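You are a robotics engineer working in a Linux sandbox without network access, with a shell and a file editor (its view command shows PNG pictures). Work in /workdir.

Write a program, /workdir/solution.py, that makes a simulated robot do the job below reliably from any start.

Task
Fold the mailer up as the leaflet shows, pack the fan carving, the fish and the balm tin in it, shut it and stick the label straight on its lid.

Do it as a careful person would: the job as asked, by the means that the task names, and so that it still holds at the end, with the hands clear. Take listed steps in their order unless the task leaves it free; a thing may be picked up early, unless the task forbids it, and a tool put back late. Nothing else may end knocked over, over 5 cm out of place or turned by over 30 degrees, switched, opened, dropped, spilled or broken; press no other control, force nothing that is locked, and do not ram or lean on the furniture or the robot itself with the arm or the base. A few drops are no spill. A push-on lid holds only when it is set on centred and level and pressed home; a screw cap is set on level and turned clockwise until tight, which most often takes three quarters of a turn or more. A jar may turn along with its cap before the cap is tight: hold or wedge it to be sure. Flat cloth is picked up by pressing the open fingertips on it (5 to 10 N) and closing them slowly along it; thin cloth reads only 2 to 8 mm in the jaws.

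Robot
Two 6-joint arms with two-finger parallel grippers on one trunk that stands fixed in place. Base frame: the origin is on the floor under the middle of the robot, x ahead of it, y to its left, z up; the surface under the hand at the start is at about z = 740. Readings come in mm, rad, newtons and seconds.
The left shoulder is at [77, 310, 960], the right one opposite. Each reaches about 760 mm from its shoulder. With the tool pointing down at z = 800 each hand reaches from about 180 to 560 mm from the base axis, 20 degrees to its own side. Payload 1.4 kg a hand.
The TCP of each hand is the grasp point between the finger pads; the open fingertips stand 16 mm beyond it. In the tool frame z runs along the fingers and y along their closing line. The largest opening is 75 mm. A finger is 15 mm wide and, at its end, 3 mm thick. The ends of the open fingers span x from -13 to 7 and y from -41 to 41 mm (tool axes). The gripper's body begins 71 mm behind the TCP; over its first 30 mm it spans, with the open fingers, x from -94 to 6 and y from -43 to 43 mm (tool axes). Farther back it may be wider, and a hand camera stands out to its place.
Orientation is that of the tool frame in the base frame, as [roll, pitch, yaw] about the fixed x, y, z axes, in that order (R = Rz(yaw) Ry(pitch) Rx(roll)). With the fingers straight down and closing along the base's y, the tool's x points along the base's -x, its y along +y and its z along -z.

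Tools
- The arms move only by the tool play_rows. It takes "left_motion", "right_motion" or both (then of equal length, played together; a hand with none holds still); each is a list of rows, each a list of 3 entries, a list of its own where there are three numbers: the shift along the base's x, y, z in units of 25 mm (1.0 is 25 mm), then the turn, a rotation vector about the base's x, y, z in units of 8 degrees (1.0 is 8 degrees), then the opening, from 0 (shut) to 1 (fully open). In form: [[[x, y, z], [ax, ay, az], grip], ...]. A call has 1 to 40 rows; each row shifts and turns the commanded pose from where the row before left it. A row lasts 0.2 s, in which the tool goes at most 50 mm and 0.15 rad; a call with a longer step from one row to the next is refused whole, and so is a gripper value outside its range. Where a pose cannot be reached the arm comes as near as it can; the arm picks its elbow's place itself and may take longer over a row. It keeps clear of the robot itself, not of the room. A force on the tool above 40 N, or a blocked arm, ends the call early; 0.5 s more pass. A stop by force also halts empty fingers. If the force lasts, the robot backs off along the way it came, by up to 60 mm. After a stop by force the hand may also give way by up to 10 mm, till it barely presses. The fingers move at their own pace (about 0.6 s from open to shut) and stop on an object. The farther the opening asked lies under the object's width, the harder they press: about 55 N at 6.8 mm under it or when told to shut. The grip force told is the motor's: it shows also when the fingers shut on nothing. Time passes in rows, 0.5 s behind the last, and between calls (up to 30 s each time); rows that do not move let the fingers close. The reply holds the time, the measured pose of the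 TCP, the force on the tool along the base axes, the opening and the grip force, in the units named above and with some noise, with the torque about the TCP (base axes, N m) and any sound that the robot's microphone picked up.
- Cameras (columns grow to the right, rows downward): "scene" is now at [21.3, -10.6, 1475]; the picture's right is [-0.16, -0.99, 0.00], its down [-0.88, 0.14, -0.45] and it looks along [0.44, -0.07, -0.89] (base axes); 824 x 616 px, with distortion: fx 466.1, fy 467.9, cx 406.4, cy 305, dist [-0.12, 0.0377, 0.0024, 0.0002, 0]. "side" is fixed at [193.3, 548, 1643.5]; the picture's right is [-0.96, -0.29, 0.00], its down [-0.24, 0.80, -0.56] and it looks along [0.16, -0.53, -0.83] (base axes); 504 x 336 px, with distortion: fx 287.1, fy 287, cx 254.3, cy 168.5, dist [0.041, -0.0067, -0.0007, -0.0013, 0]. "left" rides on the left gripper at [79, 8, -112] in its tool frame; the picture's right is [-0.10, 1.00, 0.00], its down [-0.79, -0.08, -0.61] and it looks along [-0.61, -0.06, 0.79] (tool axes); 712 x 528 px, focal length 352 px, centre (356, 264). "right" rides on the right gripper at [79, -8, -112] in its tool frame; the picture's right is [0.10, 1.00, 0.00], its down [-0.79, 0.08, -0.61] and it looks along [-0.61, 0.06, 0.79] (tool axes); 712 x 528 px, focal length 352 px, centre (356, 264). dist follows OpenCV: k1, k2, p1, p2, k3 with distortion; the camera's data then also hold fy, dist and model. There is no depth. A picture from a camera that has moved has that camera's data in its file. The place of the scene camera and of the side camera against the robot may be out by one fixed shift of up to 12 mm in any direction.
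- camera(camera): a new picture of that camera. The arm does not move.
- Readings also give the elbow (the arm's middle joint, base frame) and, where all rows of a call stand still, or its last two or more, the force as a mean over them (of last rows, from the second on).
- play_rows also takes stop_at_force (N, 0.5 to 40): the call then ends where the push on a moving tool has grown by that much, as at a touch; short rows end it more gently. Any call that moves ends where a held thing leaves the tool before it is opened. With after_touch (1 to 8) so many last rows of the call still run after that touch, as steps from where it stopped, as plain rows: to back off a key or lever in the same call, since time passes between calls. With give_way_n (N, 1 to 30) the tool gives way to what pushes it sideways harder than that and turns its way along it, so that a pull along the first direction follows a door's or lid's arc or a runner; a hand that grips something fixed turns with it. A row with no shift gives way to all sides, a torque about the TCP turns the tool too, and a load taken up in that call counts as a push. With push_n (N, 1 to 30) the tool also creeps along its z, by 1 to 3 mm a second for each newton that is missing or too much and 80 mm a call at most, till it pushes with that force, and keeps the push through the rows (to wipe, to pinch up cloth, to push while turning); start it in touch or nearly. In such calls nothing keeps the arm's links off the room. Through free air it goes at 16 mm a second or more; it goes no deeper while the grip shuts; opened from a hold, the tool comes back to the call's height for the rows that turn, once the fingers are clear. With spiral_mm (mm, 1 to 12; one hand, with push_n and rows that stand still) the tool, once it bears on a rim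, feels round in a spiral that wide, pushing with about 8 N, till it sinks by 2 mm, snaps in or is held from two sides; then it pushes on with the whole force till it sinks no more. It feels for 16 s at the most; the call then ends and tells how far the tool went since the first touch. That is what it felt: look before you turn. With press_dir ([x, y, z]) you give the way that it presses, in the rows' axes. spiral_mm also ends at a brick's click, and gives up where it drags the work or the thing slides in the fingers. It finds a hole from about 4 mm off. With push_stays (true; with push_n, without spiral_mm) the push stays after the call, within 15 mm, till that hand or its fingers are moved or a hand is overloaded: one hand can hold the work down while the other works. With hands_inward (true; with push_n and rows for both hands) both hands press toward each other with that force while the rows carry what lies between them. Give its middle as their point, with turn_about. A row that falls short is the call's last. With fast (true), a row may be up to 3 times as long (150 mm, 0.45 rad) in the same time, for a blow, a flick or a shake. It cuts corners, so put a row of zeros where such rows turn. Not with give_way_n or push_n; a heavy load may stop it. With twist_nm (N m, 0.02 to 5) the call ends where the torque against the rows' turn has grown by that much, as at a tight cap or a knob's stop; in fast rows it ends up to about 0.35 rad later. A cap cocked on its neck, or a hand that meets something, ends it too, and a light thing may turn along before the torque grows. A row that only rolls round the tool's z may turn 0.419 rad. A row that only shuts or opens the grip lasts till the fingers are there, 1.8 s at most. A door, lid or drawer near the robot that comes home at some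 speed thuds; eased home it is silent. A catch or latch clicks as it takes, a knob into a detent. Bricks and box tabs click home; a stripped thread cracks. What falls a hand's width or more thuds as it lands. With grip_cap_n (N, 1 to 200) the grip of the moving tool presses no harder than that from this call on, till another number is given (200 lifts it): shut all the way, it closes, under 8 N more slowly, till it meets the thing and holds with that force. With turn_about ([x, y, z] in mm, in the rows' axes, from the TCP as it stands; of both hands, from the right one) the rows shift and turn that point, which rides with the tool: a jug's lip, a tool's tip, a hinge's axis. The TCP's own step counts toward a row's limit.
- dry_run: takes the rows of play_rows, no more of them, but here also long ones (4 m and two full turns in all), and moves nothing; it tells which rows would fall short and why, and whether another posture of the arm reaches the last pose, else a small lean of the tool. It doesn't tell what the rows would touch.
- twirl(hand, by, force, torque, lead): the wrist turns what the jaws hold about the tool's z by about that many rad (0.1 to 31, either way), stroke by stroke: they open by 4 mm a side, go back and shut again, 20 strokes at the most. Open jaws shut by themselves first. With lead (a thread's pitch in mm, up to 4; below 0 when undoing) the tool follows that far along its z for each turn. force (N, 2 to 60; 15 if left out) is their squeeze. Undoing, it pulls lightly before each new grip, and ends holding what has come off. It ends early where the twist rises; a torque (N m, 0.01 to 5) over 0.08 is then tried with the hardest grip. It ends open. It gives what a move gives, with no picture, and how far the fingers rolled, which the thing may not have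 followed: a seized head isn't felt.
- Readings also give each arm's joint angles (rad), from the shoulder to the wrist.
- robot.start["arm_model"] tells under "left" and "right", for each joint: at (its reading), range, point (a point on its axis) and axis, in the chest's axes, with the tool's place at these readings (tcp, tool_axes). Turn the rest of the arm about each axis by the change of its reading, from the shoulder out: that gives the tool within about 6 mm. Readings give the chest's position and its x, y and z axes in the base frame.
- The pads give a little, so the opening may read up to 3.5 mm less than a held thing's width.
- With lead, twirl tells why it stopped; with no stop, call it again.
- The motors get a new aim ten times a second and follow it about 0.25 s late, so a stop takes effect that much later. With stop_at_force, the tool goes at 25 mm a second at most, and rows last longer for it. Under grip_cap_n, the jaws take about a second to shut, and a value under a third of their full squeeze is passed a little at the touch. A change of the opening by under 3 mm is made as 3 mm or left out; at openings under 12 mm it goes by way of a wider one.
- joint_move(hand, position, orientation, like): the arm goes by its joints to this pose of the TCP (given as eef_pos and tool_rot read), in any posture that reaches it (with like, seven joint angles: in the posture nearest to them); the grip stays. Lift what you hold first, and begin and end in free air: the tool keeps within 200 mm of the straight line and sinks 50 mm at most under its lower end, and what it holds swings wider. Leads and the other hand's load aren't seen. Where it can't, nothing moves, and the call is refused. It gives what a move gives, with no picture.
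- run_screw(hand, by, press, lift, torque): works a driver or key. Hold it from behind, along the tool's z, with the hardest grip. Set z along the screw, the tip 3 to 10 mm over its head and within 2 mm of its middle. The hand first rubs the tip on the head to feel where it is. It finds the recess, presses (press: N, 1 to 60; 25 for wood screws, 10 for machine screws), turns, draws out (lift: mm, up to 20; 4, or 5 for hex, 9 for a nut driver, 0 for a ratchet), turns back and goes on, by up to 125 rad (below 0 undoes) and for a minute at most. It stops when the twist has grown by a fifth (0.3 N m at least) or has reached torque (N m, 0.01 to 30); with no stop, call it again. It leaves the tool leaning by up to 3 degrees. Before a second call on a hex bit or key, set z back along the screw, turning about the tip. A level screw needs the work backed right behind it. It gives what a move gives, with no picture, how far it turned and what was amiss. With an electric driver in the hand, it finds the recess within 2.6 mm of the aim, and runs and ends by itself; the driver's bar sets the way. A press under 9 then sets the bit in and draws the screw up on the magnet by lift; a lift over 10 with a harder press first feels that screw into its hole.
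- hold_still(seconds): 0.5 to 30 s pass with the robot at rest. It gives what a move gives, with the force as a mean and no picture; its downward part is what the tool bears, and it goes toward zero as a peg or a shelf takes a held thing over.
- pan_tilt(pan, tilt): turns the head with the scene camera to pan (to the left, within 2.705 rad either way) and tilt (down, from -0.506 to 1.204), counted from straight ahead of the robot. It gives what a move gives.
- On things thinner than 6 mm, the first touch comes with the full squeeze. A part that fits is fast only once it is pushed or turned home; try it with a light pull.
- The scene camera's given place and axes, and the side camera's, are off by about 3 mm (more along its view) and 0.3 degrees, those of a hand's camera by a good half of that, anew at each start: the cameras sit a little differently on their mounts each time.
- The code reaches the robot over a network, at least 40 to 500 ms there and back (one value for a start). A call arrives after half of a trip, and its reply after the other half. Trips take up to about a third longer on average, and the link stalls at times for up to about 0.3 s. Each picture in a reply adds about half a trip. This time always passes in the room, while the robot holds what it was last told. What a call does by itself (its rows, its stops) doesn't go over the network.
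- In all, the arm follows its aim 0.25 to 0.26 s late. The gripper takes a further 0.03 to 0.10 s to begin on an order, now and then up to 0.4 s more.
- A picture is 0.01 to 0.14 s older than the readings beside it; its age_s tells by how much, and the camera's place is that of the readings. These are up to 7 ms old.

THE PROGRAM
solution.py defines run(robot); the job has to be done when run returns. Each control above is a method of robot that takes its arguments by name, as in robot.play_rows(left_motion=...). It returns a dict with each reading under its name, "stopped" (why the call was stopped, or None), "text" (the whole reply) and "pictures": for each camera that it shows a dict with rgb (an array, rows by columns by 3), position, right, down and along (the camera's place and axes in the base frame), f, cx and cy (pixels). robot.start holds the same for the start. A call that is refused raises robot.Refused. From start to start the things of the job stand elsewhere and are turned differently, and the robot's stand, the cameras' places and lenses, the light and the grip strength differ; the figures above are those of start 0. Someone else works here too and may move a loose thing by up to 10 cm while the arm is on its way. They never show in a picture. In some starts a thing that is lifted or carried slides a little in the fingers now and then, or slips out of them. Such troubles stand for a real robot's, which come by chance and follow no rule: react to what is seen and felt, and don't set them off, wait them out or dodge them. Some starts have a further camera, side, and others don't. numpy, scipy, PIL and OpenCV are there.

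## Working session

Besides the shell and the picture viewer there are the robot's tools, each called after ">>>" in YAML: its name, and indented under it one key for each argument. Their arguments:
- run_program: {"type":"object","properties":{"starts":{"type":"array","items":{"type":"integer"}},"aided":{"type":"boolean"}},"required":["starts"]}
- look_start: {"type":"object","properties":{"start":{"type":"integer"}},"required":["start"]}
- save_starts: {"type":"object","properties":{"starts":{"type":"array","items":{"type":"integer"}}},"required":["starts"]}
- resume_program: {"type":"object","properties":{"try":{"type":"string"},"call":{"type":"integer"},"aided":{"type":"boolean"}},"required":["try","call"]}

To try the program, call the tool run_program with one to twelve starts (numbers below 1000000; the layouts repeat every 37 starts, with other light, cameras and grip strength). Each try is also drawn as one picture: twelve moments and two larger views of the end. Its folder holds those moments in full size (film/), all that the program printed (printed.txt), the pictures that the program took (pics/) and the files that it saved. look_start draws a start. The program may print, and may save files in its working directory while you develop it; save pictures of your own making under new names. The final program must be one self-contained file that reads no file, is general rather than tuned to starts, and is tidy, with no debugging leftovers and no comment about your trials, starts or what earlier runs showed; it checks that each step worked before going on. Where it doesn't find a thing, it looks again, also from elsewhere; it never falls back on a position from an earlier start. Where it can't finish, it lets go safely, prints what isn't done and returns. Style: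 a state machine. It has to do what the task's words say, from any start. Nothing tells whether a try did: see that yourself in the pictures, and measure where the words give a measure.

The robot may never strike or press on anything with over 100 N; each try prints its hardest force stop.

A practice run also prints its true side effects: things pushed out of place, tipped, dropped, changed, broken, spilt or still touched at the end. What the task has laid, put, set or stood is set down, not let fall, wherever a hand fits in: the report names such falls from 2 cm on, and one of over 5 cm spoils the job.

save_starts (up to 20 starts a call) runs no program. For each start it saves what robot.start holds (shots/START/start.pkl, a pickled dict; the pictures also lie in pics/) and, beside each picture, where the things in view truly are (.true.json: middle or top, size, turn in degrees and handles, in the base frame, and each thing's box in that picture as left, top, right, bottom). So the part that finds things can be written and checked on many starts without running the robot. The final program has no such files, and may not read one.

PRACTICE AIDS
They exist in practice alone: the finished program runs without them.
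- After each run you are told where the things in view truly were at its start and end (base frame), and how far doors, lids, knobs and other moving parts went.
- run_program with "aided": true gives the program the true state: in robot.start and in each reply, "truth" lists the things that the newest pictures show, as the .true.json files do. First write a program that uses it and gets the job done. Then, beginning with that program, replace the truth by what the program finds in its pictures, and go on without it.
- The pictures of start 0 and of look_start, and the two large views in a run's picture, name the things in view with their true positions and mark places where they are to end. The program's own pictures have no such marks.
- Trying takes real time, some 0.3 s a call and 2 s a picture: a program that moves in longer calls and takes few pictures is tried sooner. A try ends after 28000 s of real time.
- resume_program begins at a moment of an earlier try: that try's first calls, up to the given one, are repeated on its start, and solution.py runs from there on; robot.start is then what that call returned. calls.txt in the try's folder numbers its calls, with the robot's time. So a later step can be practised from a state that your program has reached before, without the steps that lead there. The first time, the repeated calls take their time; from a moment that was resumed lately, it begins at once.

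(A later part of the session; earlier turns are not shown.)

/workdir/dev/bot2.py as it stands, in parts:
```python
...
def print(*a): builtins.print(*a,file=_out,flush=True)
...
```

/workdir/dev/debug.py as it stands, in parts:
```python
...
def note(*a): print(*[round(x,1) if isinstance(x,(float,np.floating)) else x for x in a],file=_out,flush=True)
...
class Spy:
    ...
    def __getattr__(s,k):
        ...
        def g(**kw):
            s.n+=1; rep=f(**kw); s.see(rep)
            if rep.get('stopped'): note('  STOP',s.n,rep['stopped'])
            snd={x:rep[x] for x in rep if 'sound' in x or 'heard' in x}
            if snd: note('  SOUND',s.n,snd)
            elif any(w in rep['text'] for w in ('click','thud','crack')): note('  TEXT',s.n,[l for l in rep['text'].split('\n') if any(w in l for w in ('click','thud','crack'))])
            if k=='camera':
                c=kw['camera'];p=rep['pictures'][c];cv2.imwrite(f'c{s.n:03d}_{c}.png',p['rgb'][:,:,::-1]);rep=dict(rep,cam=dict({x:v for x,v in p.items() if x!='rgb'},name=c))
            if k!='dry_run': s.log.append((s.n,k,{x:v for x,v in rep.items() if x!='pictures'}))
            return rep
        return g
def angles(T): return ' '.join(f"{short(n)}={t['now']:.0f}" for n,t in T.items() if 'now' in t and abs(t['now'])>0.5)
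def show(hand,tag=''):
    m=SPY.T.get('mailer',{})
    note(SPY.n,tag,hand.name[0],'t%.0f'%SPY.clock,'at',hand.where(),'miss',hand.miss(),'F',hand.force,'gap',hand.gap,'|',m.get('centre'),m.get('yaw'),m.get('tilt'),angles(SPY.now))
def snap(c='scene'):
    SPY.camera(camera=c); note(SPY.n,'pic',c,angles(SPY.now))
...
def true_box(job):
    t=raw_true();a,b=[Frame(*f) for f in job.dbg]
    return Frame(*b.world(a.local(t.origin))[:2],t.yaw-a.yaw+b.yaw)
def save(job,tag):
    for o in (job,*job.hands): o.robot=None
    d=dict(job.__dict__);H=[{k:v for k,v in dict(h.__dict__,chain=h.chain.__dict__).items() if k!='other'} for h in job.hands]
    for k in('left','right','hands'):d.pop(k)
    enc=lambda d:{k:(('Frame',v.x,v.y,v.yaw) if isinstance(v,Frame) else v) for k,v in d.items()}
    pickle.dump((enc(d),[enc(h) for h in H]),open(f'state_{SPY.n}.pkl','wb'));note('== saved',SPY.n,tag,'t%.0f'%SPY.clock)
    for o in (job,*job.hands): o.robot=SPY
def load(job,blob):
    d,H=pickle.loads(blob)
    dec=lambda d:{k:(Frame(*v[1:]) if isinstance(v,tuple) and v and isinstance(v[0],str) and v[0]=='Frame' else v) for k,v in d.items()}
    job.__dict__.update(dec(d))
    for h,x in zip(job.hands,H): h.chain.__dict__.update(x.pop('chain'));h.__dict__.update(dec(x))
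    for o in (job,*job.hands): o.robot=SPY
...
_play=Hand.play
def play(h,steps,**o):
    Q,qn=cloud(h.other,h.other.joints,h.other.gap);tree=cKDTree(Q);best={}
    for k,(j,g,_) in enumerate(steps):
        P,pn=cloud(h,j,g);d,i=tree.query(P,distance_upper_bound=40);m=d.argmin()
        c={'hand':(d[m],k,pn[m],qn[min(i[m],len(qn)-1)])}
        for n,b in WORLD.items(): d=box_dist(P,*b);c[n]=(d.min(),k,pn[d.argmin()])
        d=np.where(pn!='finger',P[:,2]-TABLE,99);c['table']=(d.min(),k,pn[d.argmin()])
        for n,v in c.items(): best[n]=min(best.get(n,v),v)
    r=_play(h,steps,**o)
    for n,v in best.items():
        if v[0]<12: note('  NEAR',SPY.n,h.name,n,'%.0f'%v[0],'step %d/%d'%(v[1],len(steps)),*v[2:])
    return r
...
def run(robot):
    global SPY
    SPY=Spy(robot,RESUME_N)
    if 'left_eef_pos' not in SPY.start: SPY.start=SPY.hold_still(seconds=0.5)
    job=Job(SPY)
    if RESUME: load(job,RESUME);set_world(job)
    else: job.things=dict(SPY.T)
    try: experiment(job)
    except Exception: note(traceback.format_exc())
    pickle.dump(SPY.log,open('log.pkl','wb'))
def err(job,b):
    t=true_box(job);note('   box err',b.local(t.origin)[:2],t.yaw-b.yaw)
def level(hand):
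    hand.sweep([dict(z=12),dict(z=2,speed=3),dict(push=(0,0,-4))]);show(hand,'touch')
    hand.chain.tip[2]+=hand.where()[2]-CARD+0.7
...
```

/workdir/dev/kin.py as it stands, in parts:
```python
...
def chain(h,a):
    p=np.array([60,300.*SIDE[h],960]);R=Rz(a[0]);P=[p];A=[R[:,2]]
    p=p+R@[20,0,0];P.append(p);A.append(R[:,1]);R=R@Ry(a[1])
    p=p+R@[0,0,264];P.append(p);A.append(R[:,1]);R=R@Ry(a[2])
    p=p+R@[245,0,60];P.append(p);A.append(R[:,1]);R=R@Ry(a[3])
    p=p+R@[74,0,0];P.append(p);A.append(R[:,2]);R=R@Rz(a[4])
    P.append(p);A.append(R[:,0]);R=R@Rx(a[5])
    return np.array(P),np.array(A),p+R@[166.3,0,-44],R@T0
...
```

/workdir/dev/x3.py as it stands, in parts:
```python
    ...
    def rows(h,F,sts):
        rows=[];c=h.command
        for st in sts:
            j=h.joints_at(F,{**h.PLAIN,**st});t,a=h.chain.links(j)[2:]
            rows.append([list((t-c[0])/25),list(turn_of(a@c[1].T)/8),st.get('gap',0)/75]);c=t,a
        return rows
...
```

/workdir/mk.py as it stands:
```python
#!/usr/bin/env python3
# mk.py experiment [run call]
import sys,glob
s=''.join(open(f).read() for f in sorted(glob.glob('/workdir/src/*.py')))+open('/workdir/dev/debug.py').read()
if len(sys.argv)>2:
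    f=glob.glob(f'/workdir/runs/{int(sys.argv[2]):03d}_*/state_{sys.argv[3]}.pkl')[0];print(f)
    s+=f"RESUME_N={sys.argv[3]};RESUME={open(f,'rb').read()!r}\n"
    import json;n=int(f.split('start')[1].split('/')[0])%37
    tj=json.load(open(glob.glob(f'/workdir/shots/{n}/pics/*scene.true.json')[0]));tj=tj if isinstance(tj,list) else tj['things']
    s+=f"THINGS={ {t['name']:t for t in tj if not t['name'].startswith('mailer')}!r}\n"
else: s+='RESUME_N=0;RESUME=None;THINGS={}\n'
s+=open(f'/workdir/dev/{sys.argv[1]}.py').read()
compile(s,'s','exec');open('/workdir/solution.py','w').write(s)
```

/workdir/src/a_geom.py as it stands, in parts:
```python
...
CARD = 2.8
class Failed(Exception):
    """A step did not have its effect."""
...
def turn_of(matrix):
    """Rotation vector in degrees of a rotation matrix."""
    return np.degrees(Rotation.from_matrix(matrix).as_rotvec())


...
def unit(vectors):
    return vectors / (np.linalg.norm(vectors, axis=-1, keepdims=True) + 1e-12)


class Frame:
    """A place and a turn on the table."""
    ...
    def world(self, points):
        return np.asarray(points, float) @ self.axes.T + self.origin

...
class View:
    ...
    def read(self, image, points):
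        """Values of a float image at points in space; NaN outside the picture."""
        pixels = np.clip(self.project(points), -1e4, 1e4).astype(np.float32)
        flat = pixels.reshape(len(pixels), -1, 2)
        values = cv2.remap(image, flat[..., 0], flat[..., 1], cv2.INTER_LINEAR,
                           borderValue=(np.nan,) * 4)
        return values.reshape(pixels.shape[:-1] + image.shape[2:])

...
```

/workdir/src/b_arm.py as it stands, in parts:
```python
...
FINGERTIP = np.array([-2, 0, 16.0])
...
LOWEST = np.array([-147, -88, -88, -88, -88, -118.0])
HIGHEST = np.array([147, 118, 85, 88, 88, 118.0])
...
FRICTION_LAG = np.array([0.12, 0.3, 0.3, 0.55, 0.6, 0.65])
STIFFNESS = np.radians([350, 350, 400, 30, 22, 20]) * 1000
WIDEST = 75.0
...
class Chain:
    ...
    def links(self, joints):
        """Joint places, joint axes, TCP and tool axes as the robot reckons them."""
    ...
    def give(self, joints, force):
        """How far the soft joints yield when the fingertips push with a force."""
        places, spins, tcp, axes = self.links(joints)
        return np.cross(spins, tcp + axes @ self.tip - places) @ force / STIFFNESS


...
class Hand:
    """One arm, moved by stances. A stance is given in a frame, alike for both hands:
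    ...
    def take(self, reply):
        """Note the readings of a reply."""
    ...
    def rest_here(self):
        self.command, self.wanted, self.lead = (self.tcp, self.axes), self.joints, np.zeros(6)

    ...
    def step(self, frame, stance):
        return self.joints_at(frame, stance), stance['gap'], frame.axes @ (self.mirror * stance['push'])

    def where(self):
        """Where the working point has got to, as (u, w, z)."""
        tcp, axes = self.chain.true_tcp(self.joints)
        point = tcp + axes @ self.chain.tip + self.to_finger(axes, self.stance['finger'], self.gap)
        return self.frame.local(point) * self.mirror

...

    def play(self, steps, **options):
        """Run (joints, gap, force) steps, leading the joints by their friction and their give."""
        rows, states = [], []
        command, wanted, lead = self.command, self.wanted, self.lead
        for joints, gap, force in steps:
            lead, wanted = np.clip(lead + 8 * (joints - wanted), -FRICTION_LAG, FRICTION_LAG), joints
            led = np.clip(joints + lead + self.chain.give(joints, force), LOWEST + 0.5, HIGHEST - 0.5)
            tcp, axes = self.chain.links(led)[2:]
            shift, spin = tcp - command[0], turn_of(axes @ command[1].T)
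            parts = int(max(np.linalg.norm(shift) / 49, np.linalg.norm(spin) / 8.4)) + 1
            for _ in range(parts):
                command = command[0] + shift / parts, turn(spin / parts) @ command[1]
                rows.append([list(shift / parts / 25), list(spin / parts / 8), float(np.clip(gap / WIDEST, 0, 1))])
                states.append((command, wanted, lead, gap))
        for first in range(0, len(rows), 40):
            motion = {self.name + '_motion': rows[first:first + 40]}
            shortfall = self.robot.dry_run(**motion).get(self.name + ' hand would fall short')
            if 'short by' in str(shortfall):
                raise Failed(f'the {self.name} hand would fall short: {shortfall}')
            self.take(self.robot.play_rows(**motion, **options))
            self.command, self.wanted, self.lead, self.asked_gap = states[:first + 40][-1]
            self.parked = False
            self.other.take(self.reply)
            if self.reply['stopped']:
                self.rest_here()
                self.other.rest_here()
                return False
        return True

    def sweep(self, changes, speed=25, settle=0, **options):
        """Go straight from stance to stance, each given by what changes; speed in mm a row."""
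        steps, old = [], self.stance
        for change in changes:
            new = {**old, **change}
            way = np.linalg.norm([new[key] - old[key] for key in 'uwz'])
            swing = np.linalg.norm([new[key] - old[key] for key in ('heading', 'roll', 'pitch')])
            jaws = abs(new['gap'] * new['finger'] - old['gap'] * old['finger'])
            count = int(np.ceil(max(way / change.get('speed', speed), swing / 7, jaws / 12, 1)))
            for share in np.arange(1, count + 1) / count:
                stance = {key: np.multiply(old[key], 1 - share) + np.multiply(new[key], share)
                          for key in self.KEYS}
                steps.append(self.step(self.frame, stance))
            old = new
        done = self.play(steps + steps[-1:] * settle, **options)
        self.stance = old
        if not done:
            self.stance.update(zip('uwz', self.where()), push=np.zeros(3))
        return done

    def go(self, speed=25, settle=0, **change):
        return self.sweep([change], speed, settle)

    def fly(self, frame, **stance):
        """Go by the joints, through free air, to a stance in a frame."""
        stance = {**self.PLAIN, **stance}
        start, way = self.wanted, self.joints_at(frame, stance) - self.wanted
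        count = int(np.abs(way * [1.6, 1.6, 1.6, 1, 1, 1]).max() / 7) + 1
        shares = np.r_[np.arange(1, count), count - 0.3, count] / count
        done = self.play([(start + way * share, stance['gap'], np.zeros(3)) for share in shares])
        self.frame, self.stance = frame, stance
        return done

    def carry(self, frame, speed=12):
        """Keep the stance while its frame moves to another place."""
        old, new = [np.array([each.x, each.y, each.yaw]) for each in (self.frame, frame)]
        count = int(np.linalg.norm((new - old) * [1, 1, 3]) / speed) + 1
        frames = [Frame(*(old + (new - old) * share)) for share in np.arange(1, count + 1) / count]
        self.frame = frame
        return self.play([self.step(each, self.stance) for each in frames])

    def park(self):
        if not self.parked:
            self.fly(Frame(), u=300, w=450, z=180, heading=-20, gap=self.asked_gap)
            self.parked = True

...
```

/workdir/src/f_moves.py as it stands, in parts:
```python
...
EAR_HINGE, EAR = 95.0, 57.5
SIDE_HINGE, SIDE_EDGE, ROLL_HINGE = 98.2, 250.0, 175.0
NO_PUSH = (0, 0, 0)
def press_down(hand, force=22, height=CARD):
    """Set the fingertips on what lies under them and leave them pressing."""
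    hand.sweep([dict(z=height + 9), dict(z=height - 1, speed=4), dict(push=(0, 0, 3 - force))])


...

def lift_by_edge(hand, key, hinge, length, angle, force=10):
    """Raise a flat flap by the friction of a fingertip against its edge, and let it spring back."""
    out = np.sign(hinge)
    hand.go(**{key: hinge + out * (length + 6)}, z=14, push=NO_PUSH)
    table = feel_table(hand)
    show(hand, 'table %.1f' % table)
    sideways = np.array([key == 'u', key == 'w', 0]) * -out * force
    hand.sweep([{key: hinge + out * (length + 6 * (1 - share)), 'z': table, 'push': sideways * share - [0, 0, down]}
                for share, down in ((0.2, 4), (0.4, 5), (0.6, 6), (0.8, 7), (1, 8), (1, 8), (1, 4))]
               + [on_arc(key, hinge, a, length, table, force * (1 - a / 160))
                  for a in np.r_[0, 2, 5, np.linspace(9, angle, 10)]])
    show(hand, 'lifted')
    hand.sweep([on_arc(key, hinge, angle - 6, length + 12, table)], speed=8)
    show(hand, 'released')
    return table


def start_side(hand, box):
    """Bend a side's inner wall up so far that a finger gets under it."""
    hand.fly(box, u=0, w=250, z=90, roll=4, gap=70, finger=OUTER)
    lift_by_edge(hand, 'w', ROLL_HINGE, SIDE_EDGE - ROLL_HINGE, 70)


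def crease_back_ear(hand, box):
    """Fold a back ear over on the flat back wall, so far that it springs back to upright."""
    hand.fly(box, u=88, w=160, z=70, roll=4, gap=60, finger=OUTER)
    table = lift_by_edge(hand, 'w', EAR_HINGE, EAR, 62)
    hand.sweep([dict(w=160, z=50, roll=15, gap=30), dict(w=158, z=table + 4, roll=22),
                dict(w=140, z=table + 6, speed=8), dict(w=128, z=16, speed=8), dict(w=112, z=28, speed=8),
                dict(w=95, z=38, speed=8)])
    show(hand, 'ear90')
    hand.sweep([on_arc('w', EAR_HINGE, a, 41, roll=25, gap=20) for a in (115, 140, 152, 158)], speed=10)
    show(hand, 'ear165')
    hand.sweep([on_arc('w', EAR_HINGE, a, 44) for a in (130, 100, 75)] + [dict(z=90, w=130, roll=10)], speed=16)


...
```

>>> resume_program:
  try: "013_start28"
  call: 42
  aided: true

```text
start 28: the program ran to its end; ended at 131 s after 84 calls; force stops 0; side effects: parcel is still touched; parcel front is still touched; picture: runs/023_start28/film.png
truly, at the start (base frame, mm): mailer middle [341.0, -122.0, 741.0], turned -86.0 degrees; fan carving middle [563.0, 209.0, 757.0], turned -92.0 degrees; mailer inside top [345.0, -122.0, 743.0], turned -86.0 degrees; fish middle [483.0, 213.0, 757.0], turned -92.0 degrees; balm tin middle [403.0, 215.0, 757.0], turned -92.0 degrees; label middle [462.0, -435.0, 815.0], turned -90.0 degrees; mailer front wall middle [243.0, -130.0, 741.0], turned to 0.0 degrees (shut 90.0, open 0.0); mailer back wall middle [439.0, -115.0, 741.0], turned to -0.0 degrees (shut 90.0, open 0.0); mailer right outer wall middle [351.0, -257.0, 741.0], turned to 0.0 degrees (shut 90.0, open 0.0); mailer left outer wall middle [331.0, 12.0, 741.0], turned to 0.0 degrees (shut 90.0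, open 0.0); yellow duster middle [308.0, 366.0, 758.0], its own corners [[218.0, 404.0, 741.0], [199.0, 359.0, 741.0], [398.0, 365.0, 741.0], [348.0, 435.0, 743.0]], 31% lying open; mailer right front ear middle [253.0, -252.0, 741.0], turned to -0.0 degrees (shut 90.0, open 0.0); mailer left front ear middle [235.0, -7.0, 741.0], turned to -0.0 degrees (shut 90.0, open 0.0); mailer right back ear middle [446.0, -238.0, 741.0], turned to 0.0 degrees (shut 90.0, open 0.0); mailer left back ear middle [428.0, 7.0, 741.0], turned to 0.0 degrees (shut 90.0, open 0.0); mailer right wall top middle [354.0, -297.0, 741.0], turned to 0.0 degrees (shut 90.0, open 0.0)
truly, at the end (base frame, mm): mailer middle [341.0, -123.0, 741.0], turned -86.0 degrees; fan carving middle [563.0, 209.0, 757.0], turned -92.0 degrees; mailer inside top [345.0, -122.0, 743.0], turned -86.0 degrees; fish middle [483.0, 213.0, 757.0], turned -92.0 degrees; balm tin middle [403.0, 215.0, 757.0], turned -92.0 degrees; label middle [462.0, -435.0, 815.0], turned -90.0 degrees; mailer front wall middle [244.0, -130.0, 741.0], turned to 0.0 degrees (shut 90.0, open 0.0); mailer right front ear middle [254.0, -252.0, 741.0], turned to 0.0 degrees (shut 90.0, open 0.0); mailer right outer wall middle [352.0, -257.0, 742.0], turned to 0.0 degrees (shut 90.0, open 0.0); mailer left front ear middle [236.0, -8.0, 742.0], turned to 1.0 degrees (shut 90.0, open 0.0); mailer right wall top middle [355.0, -297.0, 742.0], turned to -0.0 degrees (shut 90.0, open 0.0); mailer left outer wall middle [331.0, 12.0, 741.0], turned to 0.0 degrees (shut 90.0, open 0.0); mailer left wall top middle [328.0, 52.0, 742.0], turned to 3.9 degrees (shut 90.0, open 0.0); mailer back wall middle [439.0, -115.0, 741.0], turned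 to 0.0 degrees (shut 90.0, open 0.0); mailer right back ear middle [447.0, -238.0, 742.0], turned to 0.1 degrees (shut 90.0, open 0.0); mailer right inner wall middle [358.0, -336.0, 742.0], turned to -0.0 degrees (shut 90.0, open 0.0)
truly, parts that move: mailer front wall turns from 90 (shut) to 0 (open) degrees: 0 at the start, 0 to 0 on the way, 0 at the end; mailer back wall turns from 90 (shut) to 0 (open) degrees: -0 at the start, -0 to 0.1 on the way, 0 at the end; mailer right outer wall turns from 90 (shut) to 0 (open) degrees: 0 at the start, 0 to 0 on the way, 0 at the end; mailer left outer wall turns from 90 (shut) to 0 (open) degrees: 0 at the start, 0 to 4.6 on the way, 0 at the end; mailer right front ear turns from 90 (shut) to 0 (open) degrees: -0 at the start, -0 to -0 on the way, 0 at the end; mailer left front ear turns from 90 (shut) to 0 (open) degrees: -0 at the start, -0 to 13.5 on the way, 1 at the end; mailer right back ear turns from 90 (shut) to 0 (open) degrees: 0 at the start, 0 to 0.1 on the way, 0.1 at the end; mailer left back ear turns from 90 (shut) to 0 (open) degrees: 0 at the start, 0 to 58.3 on the way, 26.6 at the end
```

```bash
cd /workdir && cat $(ls -d runs/* | tail -1)/out.txt
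```

```text
46 touch r t73 at [51.8 49.1  4.4] miss [-3.2 -0.9  2.4] F [-6.9 -4.  19. ] gap 73.6 | [341.0, -122.0, 742.0] -86.0 0 
left ['Lbe'] 4 0 14 table -1.6
    13 flap 11.3 radial 53.3 normal 2.1 u 83.8 [-0.2  6.6 -3.6]
    19 flap 20.2 radial 54.2 normal 1.8 u 83.9 [-4.8  7.8  0.9]
    25 flap 21.8 radial 54.3 normal 2.4 u 84.0 [ 1.3  6.6 -1.8]
    31 flap 26.9 radial 54.6 normal 1.7 u 83.3 [-0.7  7.3  1.8]
    37 flap 34.5 radial 54.7 normal 1.6 u 83.5 [-7.6 12.2  3.4]
    43 flap 38.7 radial 55.2 normal 1.6 u 83.7 [-8.  10.9  2.4]
    49 flap 43.6 radial 55.4 normal 1.6 u 83.8 [-7.9 10.4  3.3]
    55 flap 48.0 radial 55.6 normal 1.6 u 84.1 [-8.7 11.   2.9]
    61 flap 51.3 radial 55.9 normal 1.6 u 84.0 [-6.7  8.9  3.2]
    67 flap 54.5 radial 55.9 normal 1.8 u 84.3 [-7.7 10.5  3.6]
    73 flap 58.3 radial 56.2 normal 1.8 u 84.4 [-6.9  9.9  4. ]
left ['Lt', 'Li'] 4 -0.5 10 table -1.5
    13 flap 7.9 radial 71.8 normal 7.6 u -3.6 [-5.2  7.5  2. ]
    19 flap 12.5 radial 72.2 normal 9.5 u -3.5 [-3.7  7.3  1.3]
    25 flap 17.3 radial 72.8 normal 10.3 u -3.3 [-4.8  7.2  1.3]
    31 flap 22.1 radial 73.7 normal 11.8 u -3.3 [-3.1  8.   1.8]
    37 flap 26.8 radial 74.2 normal 12.0 u -3.4 [-4.8  8.1  1.9]
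    43 flap 33.0 radial 75.2 normal 11.8 u -3.2 [-4.3  8.3  2.3]
    49 flap 5.8 radial 42.8 normal 46.8 u 2.5 [-2.8  3.1  0.7]
left ['Lfe'] 4 0.5 10 table -0.8
    13 flap 13.5 radial 54.1 normal 1.9 u -89.8 [ 2.6 -0.6 -1.4]
    19 flap 1.0 radial 42.9 normal 19.6 u -86.4 [ 2.1 -3.  -2.1]
    25 flap 1.0 radial 35.3 normal 26.2 u -84.1 [ 2.5 -4.1 -1.9]
```

```bash
cd /workdir && cat > dev/tipforce.py <<'E'
import pickle,sys,glob
exec(open('/workdir/src/a_geom.py').read()+open('/workdir/src/b_arm.py').read())
np.set_printoptions(precision=2,suppress=True,linewidth=200)
log=[(n,r) for n,k,r in pickle.load(open(glob.glob(f'runs/{int(sys.argv[1]):03d}_*/log.pkl')[0],'rb')) if k=='play_rows']
name=sys.argv[2];a,b=map(int,sys.argv[3:5])
prev=None;sg=np.zeros(6)
for n,r in log:
    h=Hand(None,name,r)
    if prev is not None: d=h.joints-prev;sg=np.where(abs(d)>0.08,np.sign(d),sg)
    prev=h.joints
    if a<=n<=b:
        P,S,tcp,ax=h.chain.links(h.joints)
        tau=np.cross(S,tcp-P)@h.force/1000+S@np.array(r[name+'_moment'])
        fr=FRICTION_LAG*STIFFNESS/1000
        J=np.cross(S,tcp+ax@FINGERTIP-P)/1000;t=tau+sg*fr
        F=np.linalg.lstsq(J/fr[:,None],t/fr,rcond=None)[0]
        print(n,'tau',tau,'dq',d.round(1),'F',F.round(1),'res',((t-J@F)/fr).round(1))
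E
python3 dev/tipforce.py 23 left 48 112
```

```text
48 tau [ 0.03  0.04 -0.2  -0.18  0.   -0.06] dq [0. 0. 0. 0. 0. 0.] F [ 0.6  0.3 -0.2] res [ 0.1  0.  -0.  -0.   0.  -0.3]
50 tau [-0.67  1.41  2.67  2.22 -0.01  0.33] dq [-65.5  44.1 -45.5  -1.6  -4.2 -49.9] F [-7.7  2.6 -2.9] res [-0.1  0.4 -1.1  0.1  0.1 -0.2]
52 tau [ 0.1  -0.29 -1.72 -1.82  0.03 -0.27] dq [ 0.2 -0.3  0.9 -0.2  0.  -0.2] F [ 6.9 -4.9  1. ] res [ 0.8 -0.2  1.5 -0.  -0.5 -1.2]
54 tau [-0.33 -0.76 -0.08  0.38 -0.16 -0.01] dq [ 0.   4.1  4.9 -8.5  0.  -0.2] F [-1.  -0.7 -0.7] res [ 1.3  0.4  0.8  0.  -0.9 -0.9]
56 tau [-0.27 -3.47 -0.16  1.92 -0.12  0.18] dq [-0.   1.5  0.6 -2.2  0.1 -0. ] F [-4.4  3.2  7. ] res [ 0.8  0.1  0.7  0.  -0.5 -0.8]
58 tau [1.87 1.64 0.96 0.11 0.99 0.15] dq [-1.1  0.2 -3.1  2.5 -0.6 -0.5] F [ 0.1  3.3 -4.8] res [-0.1  0.5 -1.3  0.3  0.3 -1. ]
60 tau [2.27 2.37 2.   0.85 1.1  0.31] dq [-0.1 -0.2 -0.3  0.4 -0.  -0.1] F [-0.9  6.   0.7] res [-0.4 -0.  -0.6  0.2  0.5 -0.8]
62 tau [1.28 1.15 2.39 2.06 0.8  0.39] dq [-0.1 -0.1 -1.7  2.  -0.   0. ] F [-5.1  7.5  4.5] res [-0.8 -0.2 -0.7  0.2  0.8 -0.7]
64 tau [2.66 1.31 1.22 0.61 1.15 0.36] dq [-0.1 -0.  -0.4  0.4 -0.  -0.1] F [0.5 6.  2.5] res [-0.5 -0.  -0.6  0.1  0.5 -0.5]
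66 tau [2.31 0.04 1.05 1.21 0.93 0.38] dq [-0.3  0.1 -1.2  1.2  0.3 -0.3] F [-1.7  7.5 -1. ] res [-0.8  0.2 -1.5  0.3  0.8 -0.8]
68 tau [1.93 0.74 3.13 3.29 0.83 0.61] dq [-0.3  0.3 -2.   1.6  0.2 -0.4] F [-8.2 12.1  0.6] res [-0.8  0.2 -1.4  0.3  0.8 -0.7]
70 tau [1.34 1.09 3.18 3.18 0.66 0.56] dq [-0.3  0.4 -1.5  1.2  0.2 -0.1] F [-8.7 11.  -0.5] res [-0.8  0.2 -1.5  0.3  0.8 -0.7]
72 tau [1.14 0.6  2.84 3.16 0.57 0.56] dq [-0.4  0.6 -2.   1.4  0.4 -0.6] F [-8.7 10.6  0.4] res [-0.9  0.1 -1.5  0.2  0.8 -0.6]
74 tau [1.1  0.87 3.07 3.36 0.55 0.58] dq [-0.4  1.3 -3.2  2.2  0.4 -0.4] F [-9.3 11.   0.1] res [-0.9  0.2 -1.4  0.2  0.8 -0.6]
76 tau [1.   0.3  2.19 2.74 0.5  0.44] dq [-0.4  1.6 -3.6  2.6  0.5 -0.3] F [-7.5  9.3  0.3] res [-0.9  0.1 -1.5  0.3  0.9 -0.9]
78 tau [1.27 0.35 2.45 3.16 0.53 0.48] dq [-0.3  1.4 -3.2  2.   0.3 -0.3] F [-8.4 10.6  1. ] res [-0.8  0.2 -1.4  0.3  0.8 -1. ]
80 tau [1.3  0.02 2.06 2.99 0.53 0.45] dq [-0.5  1.7 -3.9  2.4  0.6 -0.5] F [-7.8 10.2  1.4] res [-0.8  0.2 -1.4  0.3  0.8 -1. ]
82 tau [ 0.38 -1.29 -2.19 -2.18  0.03 -0.32] dq [ 0.5 -5.3  0.7  1.2 -1.1  0.4] F [ 6.4 -4.1  4. ] res [ 0.7 -0.2  1.3 -0.2 -0.7  0.5]
84 tau [ 0.51 -0.34 -1.27 -0.88  0.19 -0.13] dq [  7.2 -36.2  69.5 -30.6  -1.1   7. ] F [ 4.6 -1.3  2.6] res [ 0.9 -0.4  1.5 -0.3 -0.7  0.8]
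86 tau [-0.35 -0.57 -0.3   0.08 -0.22 -0.08] dq [ -0.    6.9   4.2 -11.4  -0.1   0.4] F [-0.7 -1.7 -2.2] res [ 1.3  0.3  0.7 -0.2 -0.9  0.9]
88 tau [ 0.01 -3.43 -1.81  0.35 -0.06 -0.04] dq [ 0.2  2.2  0.3 -2.8 -0.3  0.3] F [0.5 0.2 5.9] res [ 0.8  0.1  0.6 -0.2 -0.6  0.8]
90 tau [0.68 1.47 1.48 0.44 0.66 0.16] dq [-1.3 -1.2 -2.2  3.1 -0.7 -2. ] F [-1.   2.9  1.6] res [-0.8 -0.2 -0.6  0.2  0.6 -0.8]
92 tau [0.83 0.94 3.04 2.09 0.47 0.38] dq [-1.1  0.2 -1.6  2.4  1.8 -0.6] F [-6.2  7.4 -0.8] res [-0.7  0.4 -1.4  0.3  0.6 -0.8]
94 tau [1.08 0.89 2.59 1.78 0.63 0.37] dq [-1.4  1.  -3.4  4.5  2.5 -1.4] F [-4.7  7.5 -1.3] res [-0.8  0.4 -1.4  0.3  0.6 -0.8]
96 tau [0.82 0.98 2.86 1.97 0.52 0.37] dq [-1.3  1.1 -3.1  3.9  2.4 -1.4] F [-5.5  7.5 -1. ] res [-1.   0.4 -1.4  0.3  0.7 -0.8]
98 tau [1.4  0.66 2.43 1.83 0.79 0.39] dq [-1.5  1.5 -3.8  4.4  2.5 -1.6] F [-3.8  8.4 -0.1] res [-1.   0.5 -1.3  0.3  0.7 -0.9]
100 tau [1.03 0.84 2.89 2.19 0.57 0.41] dq [-1.4  1.9 -4.   4.4  2.2 -1.6] F [-5.4  8.5  0.4] res [-1.   0.6 -1.3  0.3  0.7 -0.8]
102 tau [1.17 0.62 2.67 2.16 0.64 0.43] dq [-1.5  2.  -4.2  4.5  2.2 -1.6] F [-4.8  8.7  1.2] res [-1.1  0.7 -1.3  0.3  0.8 -0.8]
104 tau [0.1  0.46 1.34 1.05 0.15 0.2 ] dq [-1.6  2.9 -5.5  2.3  0.9 -2.6] F [-3.3  4.1 -0.4] res [-1.3  0.7 -1.3  0.3  0.9 -0.9]
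106 tau [ 0.08 -0.4  -1.49 -1.05  0.   -0.15] dq [  7.7 -17.9  17.2 -10.  -12.4   9.1] F [ 4.5 -2.8  2.5] res [ 0.8 -0.4  1.4 -0.3 -0.7  0.9]
108 tau [ 0.46 -0.16 -1.49 -1.23  0.22 -0.14] dq [ 0.2 -0.3  0.4 -1.  -1.2  0.4] F [ 5.5 -2.2  1.6] res [ 0.8 -0.4  1.4 -0.3 -0.6  0.9]
110 tau [ 0.24 -0.38 -1.55 -1.13  0.08 -0.16] dq [0. 0. 0. 0. 0. 0.] F [ 4.9 -2.6  2.4] res [ 0.8 -0.4  1.4 -0.3 -0.6  0.9]
112 tau [-0.47  0.2   1.46  1.2  -0.18  0.19] dq [-17.8   0.6   4.8  -5.5   1.1 -17.5] F [-4.2  2.  -7.1] res [-0.4 -0.5  0.3  0.1  0.4 -0.7]
```

```bash
cd /workdir && python3 - <<'E'
s=open('src/b_arm.py').read()
a=s.index('    def play(self');b=s.index('    def sweep(self')
s=s[:a]+'''    def rows(self, steps):
        """Rows for (joints, gap, force) steps, leading the joints by their friction and their give."""
        for joints, self.asked_gap, force in steps:
            self.lead = np.clip(self.lead + 8 * (joints - self.wanted), -FRICTION_LAG, FRICTION_LAG)
            self.wanted, self.parked = joints, False
            led = np.clip(joints + self.lead + self.chain.give(joints, force), LOWEST + 0.5, HIGHEST - 0.5)
            old, self.command = self.command, self.chain.links(led)[2:]
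            shift, spin = self.command[0] - old[0], turn_of(self.command[1] @ old[1].T)
            parts = int(max(np.linalg.norm(shift) / 49, np.linalg.norm(spin) / 8.4)) + 1
            grip = float(np.clip(self.asked_gap / WIDEST, 0, 1))
            yield from [[list(shift / parts / 25), list(spin / parts / 8), grip]] * parts

    def play(self, steps, other_steps=(), **options):
        """Run steps, with as many of the other hand if given."""
        hands = self, self.other
        before = [(hand.command, hand.wanted, hand.lead, hand.asked_gap) for hand in hands]
        for first in range(0, len(steps), 30):
            motion = {hand.name + '_motion': list(hand.rows(own[first:first + 30]))
                      for hand, own in zip(hands, (steps, other_steps)) if own}
            trial = self.robot.dry_run(**motion)['text']
            if 'short by' in trial:
                for hand, state in zip(hands, before):
                    hand.command, hand.wanted, hand.lead, hand.asked_gap = state
                raise Failed('a move is out of reach: ' + trial)
            reply = self.robot.play_rows(**motion, **options)
            before = [(hand.command, hand.wanted, hand.lead, hand.asked_gap) for hand in hands]
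            for hand in hands:
                hand.take(reply)
                if reply['stopped']:
                    hand.rest_here()
            if reply['stopped']:
                raise Failed(reply['stopped'])

'''+s[b:]
s=s.replace('''        done = self.play(steps + steps[-1:] * settle, **options)
        self.stance = old
        if not done:
            self.stance.update(zip('uwz', self.where()), push=np.zeros(3))
        return done
''','''        self.play(steps + steps[-1:] * settle, **options)
        self.stance = {key: old[key] for key in self.KEYS}
''')
s=s.replace("        return self.sweep([change], speed, settle)","        self.sweep([change], speed, settle)")
s=s.replace('''        done = self.play([(start + way''','''        self.play([(start + way''').replace('''        self.frame, self.stance = frame, stance
        return done
''','''        self.frame, self.stance = frame, stance
''')
a=s.index('    def carry(self');b=s.index('    def park(self')
s=s[:a]+'''    def carry(self, frame, both=False, speed=12):
        """Keep the stance, or those of both hands, while its frame moves to another place."""
        old, new = [np.array([each.x, each.y, each.yaw]) for each in (self.frame, frame)]
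        count = int(np.linalg.norm((new - old) * [1, 1, 3]) / speed) + 1
        frames = [Frame(*(old + (new - old) * share)) for share in np.arange(1, count + 1) / count]
        hands = (self, self.other)[:1 + both]
        self.play(*[[hand.step(each, hand.stance) for each in frames] for hand in hands])
        for hand in hands:
            hand.frame = frame

'''+s[b:]
open('src/b_arm.py','w').write(s)
s=open('dev/debug.py').read()
s=s.replace("def play(h,steps,**o):","def play(h,steps,other=(),**o):").replace("r=_play(h,steps,**o)\n    for n,v in best.items():\n        if v[0]<12: note('  NEAR',SPY.n,","for n,v in best.items():\n        if v[0]<12 and not(other and n=='hand'): note('  NEAR',SPY.n+2,").replace("    return r\nHand.play","    _play(h,steps,other,**o)\nHand.play")
s=s.replace("except Exception: note(traceback.format_exc())","except Exception: note(traceback.format_exc()[-900:]);snap()")
open('dev/debug.py','w').write(s)
s=open('src/f_moves.py').read()
s=s.replace("angle, force=10):","angle, force=15):").replace("table, force * (1 - a / 160))","table + 1.5 * (a > 0), force)").replace("np.linspace(9, angle, 10)","np.linspace(10, angle, 9)")
s=s.replace("SIDE_EDGE - ROLL_HINGE, 70)","SIDE_EDGE - ROLL_HINGE, 85)").replace("EAR_HINGE, EAR, 62)","EAR_HINGE, EAR, 68)").replace("(115, 140, 152, 158)","(115, 140, 154, 162)")
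open('src/f_moves.py','w').write(s)
E
cat > dev/x4.py <<'E'
def drag(job,box,goal):
    L,R=job.hands
    for H in job.hands:
        H.fly(box,u=0,w=135,z=45,gap=30)
        if not hasattr(H,'lev'): level(H);H.lev=1
        else: H.sweep([dict(z=12),dict(z=3,speed=3)])
        p=[0,135*H.side,0];d=unit(goal.world(p)-box.world(p))@goal.axes*H.mirror
        H.go(z=CARD,push=(0,0,-7));show(H,'down')
        H.stance['push']=d*5-[0,0,7]
    L.carry(goal,True);show(L);show(R);err(job,goal)
    for H in job.hands:
        u,w,z=H.where();H.sweep([dict(u=u,w=w,push=(0,0,-2)),dict(z=10,push=NO_PUSH),dict(z=60)])
    err(job,goal)
def experiment(job):
    L,R=job.hands;box=job.box
    drag(job,true_box(job),Frame(300,box.y+10,-20))
    drag(job,true_box(job),Frame(305,box.y,0));b=true_box(job)
    for H,W in ((L,R),(R,L)):
        H.fly(b,u=45,w=48,z=90,heading=85,pitch=30,gap=74)
        press_down(H,24);show(H,'hold')
        start_side(W,true_box(job));err(job,b)
        crease_back_ear(W,true_box(job));show(W,'ear done');snap();err(job,b)
        H.sweep([dict(push=NO_PUSH),dict(z=90),dict(w=120)]);b=true_box(job)
    save(job,'ears')
E
./mk.py x4 13 42
```

```text
/workdir/runs/013_start28/state_42.pkl
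```

>>> resume_program:
  try: "013_start28"
  call: 42
  aided: true

```text
start 28: the program ran to its end; ended at 177 s after 102 calls; force stops 0; side effects: none; picture: runs/024_start28/film.png
truly, at the start (base frame, mm): mailer middle [341.0, -122.0, 741.0], turned -86.0 degrees; fan carving middle [563.0, 209.0, 757.0], turned -92.0 degrees; mailer inside top [345.0, -122.0, 743.0], turned -86.0 degrees; fish middle [483.0, 213.0, 757.0], turned -92.0 degrees; balm tin middle [403.0, 215.0, 757.0], turned -92.0 degrees; label middle [462.0, -435.0, 815.0], turned -90.0 degrees; mailer front wall middle [243.0, -130.0, 741.0], turned to 0.0 degrees (shut 90.0, open 0.0); mailer back wall middle [439.0, -115.0, 741.0], turned to -0.0 degrees (shut 90.0, open 0.0); mailer right outer wall middle [351.0, -257.0, 741.0], turned to 0.0 degrees (shut 90.0, open 0.0); mailer left outer wall middle [331.0, 12.0, 741.0], turned to 0.0 degrees (shut 90.0, open 0.0); yellow duster middle [308.0, 366.0, 758.0], its own corners [[218.0, 404.0, 741.0], [199.0, 359.0, 741.0], [398.0, 365.0, 741.0], [348.0, 435.0, 743.0]], 31% lying open; mailer right front ear middle [253.0, -252.0, 741.0], turned to -0.0 degrees (shut 90.0, open 0.0); mailer left front ear middle [235.0, -7.0, 741.0], turned to -0.0 degrees (shut 90.0, open 0.0); mailer right back ear middle [446.0, -238.0, 741.0], turned to 0.0 degrees (shut 90.0, open 0.0); mailer left back ear middle [428.0, 7.0, 741.0], turned to 0.0 degrees (shut 90.0, open 0.0); mailer right wall top middle [354.0, -297.0, 741.0], turned to 0.0 degrees (shut 90.0, open 0.0)
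truly, at the end (base frame, mm): mailer middle [305.0, -125.0, 741.0], turned -93.0 degrees; fan carving middle [563.0, 209.0, 757.0], turned -92.0 degrees; mailer inside top [309.0, -125.0, 743.0], turned -93.0 degrees; fish middle [483.0, 213.0, 757.0], turned -92.0 degrees; balm tin middle [403.0, 215.0, 757.0], turned -92.0 degrees; label middle [462.0, -435.0, 815.0], turned -90.0 degrees; mailer left back ear middle [406.0, -31.0, 769.0], turned to 83.0 degrees (shut 90.0, open 0.0); mailer right back ear middle [397.0, -227.0, 769.0], turned to 85.3 degrees (shut 90.0, open 0.0); mailer right outer wall middle [299.0, -260.0, 742.0], turned to 0.0 degrees (shut 90.0, open 0.0); mailer right inner wall middle [295.0, -331.0, 765.0], turned to 35.4 degrees (shut 90.0, open 0.0); mailer right wall top middle [297.0, -300.0, 742.0], turned to 3.6 degrees (shut 90.0, open 0.0); mailer left outer wall middle [311.0, 10.0, 742.0], turned to 0.1 degrees (shut 90.0, open 0.0); mailer left inner wall middle [315.0, 81.0, 765.0], turned to 31.9 degrees (shut 90.0, open 0.0); mailer left wall top middle [313.0, 50.0, 742.0], turned to 5.9 degrees (shut 90.0, open 0.0); mailer left lid wing middle [505.0, -20.0, 742.0], turned to 0.1 degrees (shut 90.0, open 0.0); mailer back wall middle [403.0, -130.0, 741.0], turned to -0.0 degrees (shut 90.0, open 0.0)
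truly, parts that move: mailer front wall turns from 90 (shut) to 0 (open) degrees: 0 at the start, 0 to 0.1 on the way, 0 at the end; mailer back wall turns from 90 (shut) to 0 (open) degrees: -0 at the start, -0 to -0 on the way, -0 at the end; mailer right outer wall turns from 90 (shut) to 0 (open) degrees: 0 at the start, 0 to 10.9 on the way, 0 at the end; mailer left outer wall turns from 90 (shut) to 0 (open) degrees: 0 at the start, 0 to 10.7 on the way, 0.1 at the end; mailer right front ear turns from 90 (shut) to 0 (open) degrees: -0 at the start, -0 to 0.1 on the way, 0.1 at the end; mailer left front ear turns from 90 (shut) to 0 (open) degrees: -0 at the start, -0 to 0.1 on the way, 0.1 at the end; mailer right back ear turns from 90 (shut) to 0 (open) degrees: 0 at the start, 0 to 167.1 on the way, 85.3 at the end; mailer left back ear turns from 90 (shut) to 0 (open) degrees: 0 at the start, 0 to 162.6 on the way, 83 at the end
```

```bash
cd /workdir && cat $(ls -d runs/* | tail -1)/out.txt
```

```text
46 touch l t73 at [ -0.8 136.1   1.7] miss [-0.8  1.1 -0.3] F [-2.8  3.4 10.2] gap 30.0 | [341.0, -122.0, 741.0] -86.0 0 
48 down l t74 at [ -0.6 136.4   2.3] miss [-0.6  1.4 -0.5] F [ 2.4 -0.6  9.4] gap 30.0 | [341.0, -122.0, 741.0] -86.0 0 
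52 touch r t78 at [ -1.6 135.5   4. ] miss [-1.6  0.5  2. ] F [ 0.9 -0.1 15. ] gap 30.0 | [341.0, -122.0, 741.0] -86.0 0 
54 down r t79 at [  0.2 136.    3.3] miss [0.2 1.  0.5] F [-3.4 -0.6  0.7] gap 30.0 | [341.0, -122.0, 741.0] -86.0 0 
56  l t82 at [  4.  139.7   2.5] miss [ 4.   4.7 -0.3] F [-2.8  2.1  9.8] gap 30.0 | [313.0, -116.0, 742.0] -100.0 0 Rt=1
56  r t82 at [ 18.9 134.1   1.7] miss [18.9 -0.9 -1.1] F [ 6.9 -4.3 15.7] gap 30.0 | [313.0, -116.0, 742.0] -100.0 0 Rt=1
   box err [22.4  4.5] 9.6
   box err [22.   4.7] 9.3
66 down l t89 at [ -0.3 137.8   1.9] miss [-0.3  2.8 -0.9] F [-1.8  3.6 12.5] gap 30.0 | [313.0, -116.0, 741.0] -100.0 0 Rt=1
72 down r t93 at [ -1.1 138.7   2.6] miss [-1.1  3.7 -0.2] F [-2.1  0.  11.8] gap 30.0 | [313.0, -116.0, 741.0] -100.0 0 Rt=1
74  l t94 at [  7.5 136.    2.8] miss [7.5 1.  0. ] F [ 5.9  1.4 10.7] gap 30.0 | [302.0, -123.0, 741.0] -93.0 0 Rt=1
74  r t94 at [  0.6 141.2   3.2] miss [0.6 6.2 0.4] F [-3.   1.4  6.1] gap 30.0 | [302.0, -123.0, 741.0] -93.0 0 Rt=1
   box err [ 5.9 -0.7] -2.8
   box err [ 5.3 -1.7] -2.5
82 hold l t103 at [40.8 53.3 -3.4] miss [-4.2  5.3 -5.2] F [-5.8  6.  29.1] gap 74.4 | [301.0, -125.0, 741.0] -92.0 0 Rt=1
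88 table -0.5 r t108 at [ -2.2 255.   -0.5] miss [-2.2 -1.   0.5] F [-0.8  2.8 14.6] gap 69.6 | [301.0, -125.0, 741.0] -92.0 0 
90 lifted r t113 at [  0.1 183.   75.1] miss [ 0.1  1.4 -0.6] F [-3.2 -2.3  0.1] gap 69.9 | [301.0, -125.0, 741.0] -92.0 0 Ri=67 Rt=18 Ro=4
92 released r t114 at [  1.1 193.2  86.7] miss [1.1 1.6 1.8] F [ 0.5 -0.3 -2.8] gap 69.9 | [301.0, -125.0, 741.0] -92.0 0 Ri=55 Rt=13 Ro=11
   box err [ 0.4 -0.6] 0.3
98 table -0.8 r t119 at [ 85.8 157.3  -0.8] miss [-2.2 -1.2  0.2] F [-1.3  0.2 10.9] gap 59.9 | [303.0, -126.0, 741.0] -92.0 0 Rt=4 Ri=36
100 lifted r t124 at [ 85.9 121.2  52.1] miss [-2.1  4.7 -1.9] F [ 0.2 -3.5  2.3] gap 60.3 | [303.0, -126.0, 741.0] -92.0 0 Rbe=64 Rt=4 Ri=36
102 released r t125 at [ 86.4 128.5  60.3] miss [-1.6  0.9 -0.3] F [ 4.4  0.9 -1.6] gap 59.9 | [303.0, -126.0, 741.0] -92.0 0 Rbe=29 Rt=4 Ri=36
104 ear90 r t129 at [88.1 97.6 36.8] miss [ 0.1  2.6 -1.2] F [ 1.7 -1.4 -4.4] gap 30.3 | [303.0, -126.0, 741.0] -92.0 0 Rbe=89 Rt=4 Ri=36
106 ear165 r t131 at [85.9 57.7 12.6] miss [-2.1  1.7 -1.4] F [-1.5 -1.8  3.8] gap 20.4 | [303.0, -126.0, 741.0] -92.0 0 Rbe=167 Rt=4
108 ear done r t134 at [ 90.5 128.2  90.8] miss [ 2.5 -1.8  0.8] F [ 0.1 -0.1 -1.6] gap 20.4 | [303.0, -126.0, 741.0] -92.0 0 Rbe=85 Rt=4 Ri=36
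109 pic scene Rbe=85 Rt=4 Ri=36
   box err [ 1.9 -1.6] 0.5
115 hold r t142 at [39.9 49.1  0.5] miss [-5.1  1.1 -1.3] F [-1.9 -3.8 27.6] gap 73.6 | [303.0, -126.0, 741.0] -92.0 0 Rbe=85 Rt=4 Ri=36
121 table -0.9 l t148 at [ -0.9 258.6  -0.9] miss [-0.9  2.6  0.1] F [-1.2 -0.9 13.7] gap 70.3 | [303.0, -126.0, 741.0] -92.0 0 Rbe=85 Rt=4
123 lifted l t153 at [  0.2 190.7  69.6] miss [ 0.2  9.1 -5.8] F [-3.7  5.6  2.9] gap 70.7 | [303.0, -126.0, 741.0] -92.0 0 Li=56 Rbe=85 Lt=23 Rt=4
125 released l t154 at [  1.4 196.9  83.3] miss [ 1.4  5.3 -1.2] F [ 5.6 -3.3 -2.1] gap 70.7 | [303.0, -126.0, 741.0] -92.0 0 Li=45 Rbe=85 Lt=17 Lo=11 Rt=4
   box err [0.1 0. ] -0.0
131 table -1.0 l t160 at [ 86.7 158.8  -1. ] miss [-1.3  0.3  0. ] F [ 2.3 -1.  11.9] gap 60.3 | [305.0, -125.0, 741.0] -93.0 0 Rbe=85 Lt=6 Li=32 Rt=4
133 lifted l t164 at [ 84.9 125.4  47.2] miss [-3.1  8.9 -6.6] F [-6.4 10.3  4.5] gap 61.0 | [305.0, -125.0, 741.0] -93.0 0 Lbe=55 Rbe=85 Rt=4 Lt=6 Li=32
135 released l t166 at [ 90.8 130.5  58.3] miss [ 2.8  2.8 -2. ] F [ 6.4 -4.3 -1.3] gap 60.7 | [305.0, -125.0, 741.0] -93.0 0 Lbe=24 Rbe=85 Rt=4 Lt=6 Li=32
137 ear90 l t170 at [88.2 99.8 34.8] miss [ 0.2  4.8 -3.2] F [-7.1  5.   0.6] gap 30.3 | [305.0, -125.0, 741.0] -93.0 0 Lbe=81 Rbe=85 Rt=4 Lt=6 Li=32
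139 ear165 l t172 at [87.4 57.8 14.5] miss [-0.6  1.8  0.4] F [-4.4  2.1  3. ] gap 20.0 | [305.0, -125.0, 741.0] -93.0 0 Lbe=162 Rbe=85 Rt=4 Lt=6
141 ear done l t174 at [ 89.4 128.3  89.9] miss [ 1.4 -1.7 -0.1] F [-6.7  4.9 -0.5] gap 19.6 | [305.0, -125.0, 741.0] -93.0 0 Rbe=85 Lbe=83 Rt=4 Lt=6 Li=32
142 pic scene Rbe=85 Lbe=83 Rt=4 Lt=6 Li=32
   box err [2.  1.1] -1.1
== saved 144 ears t177
```

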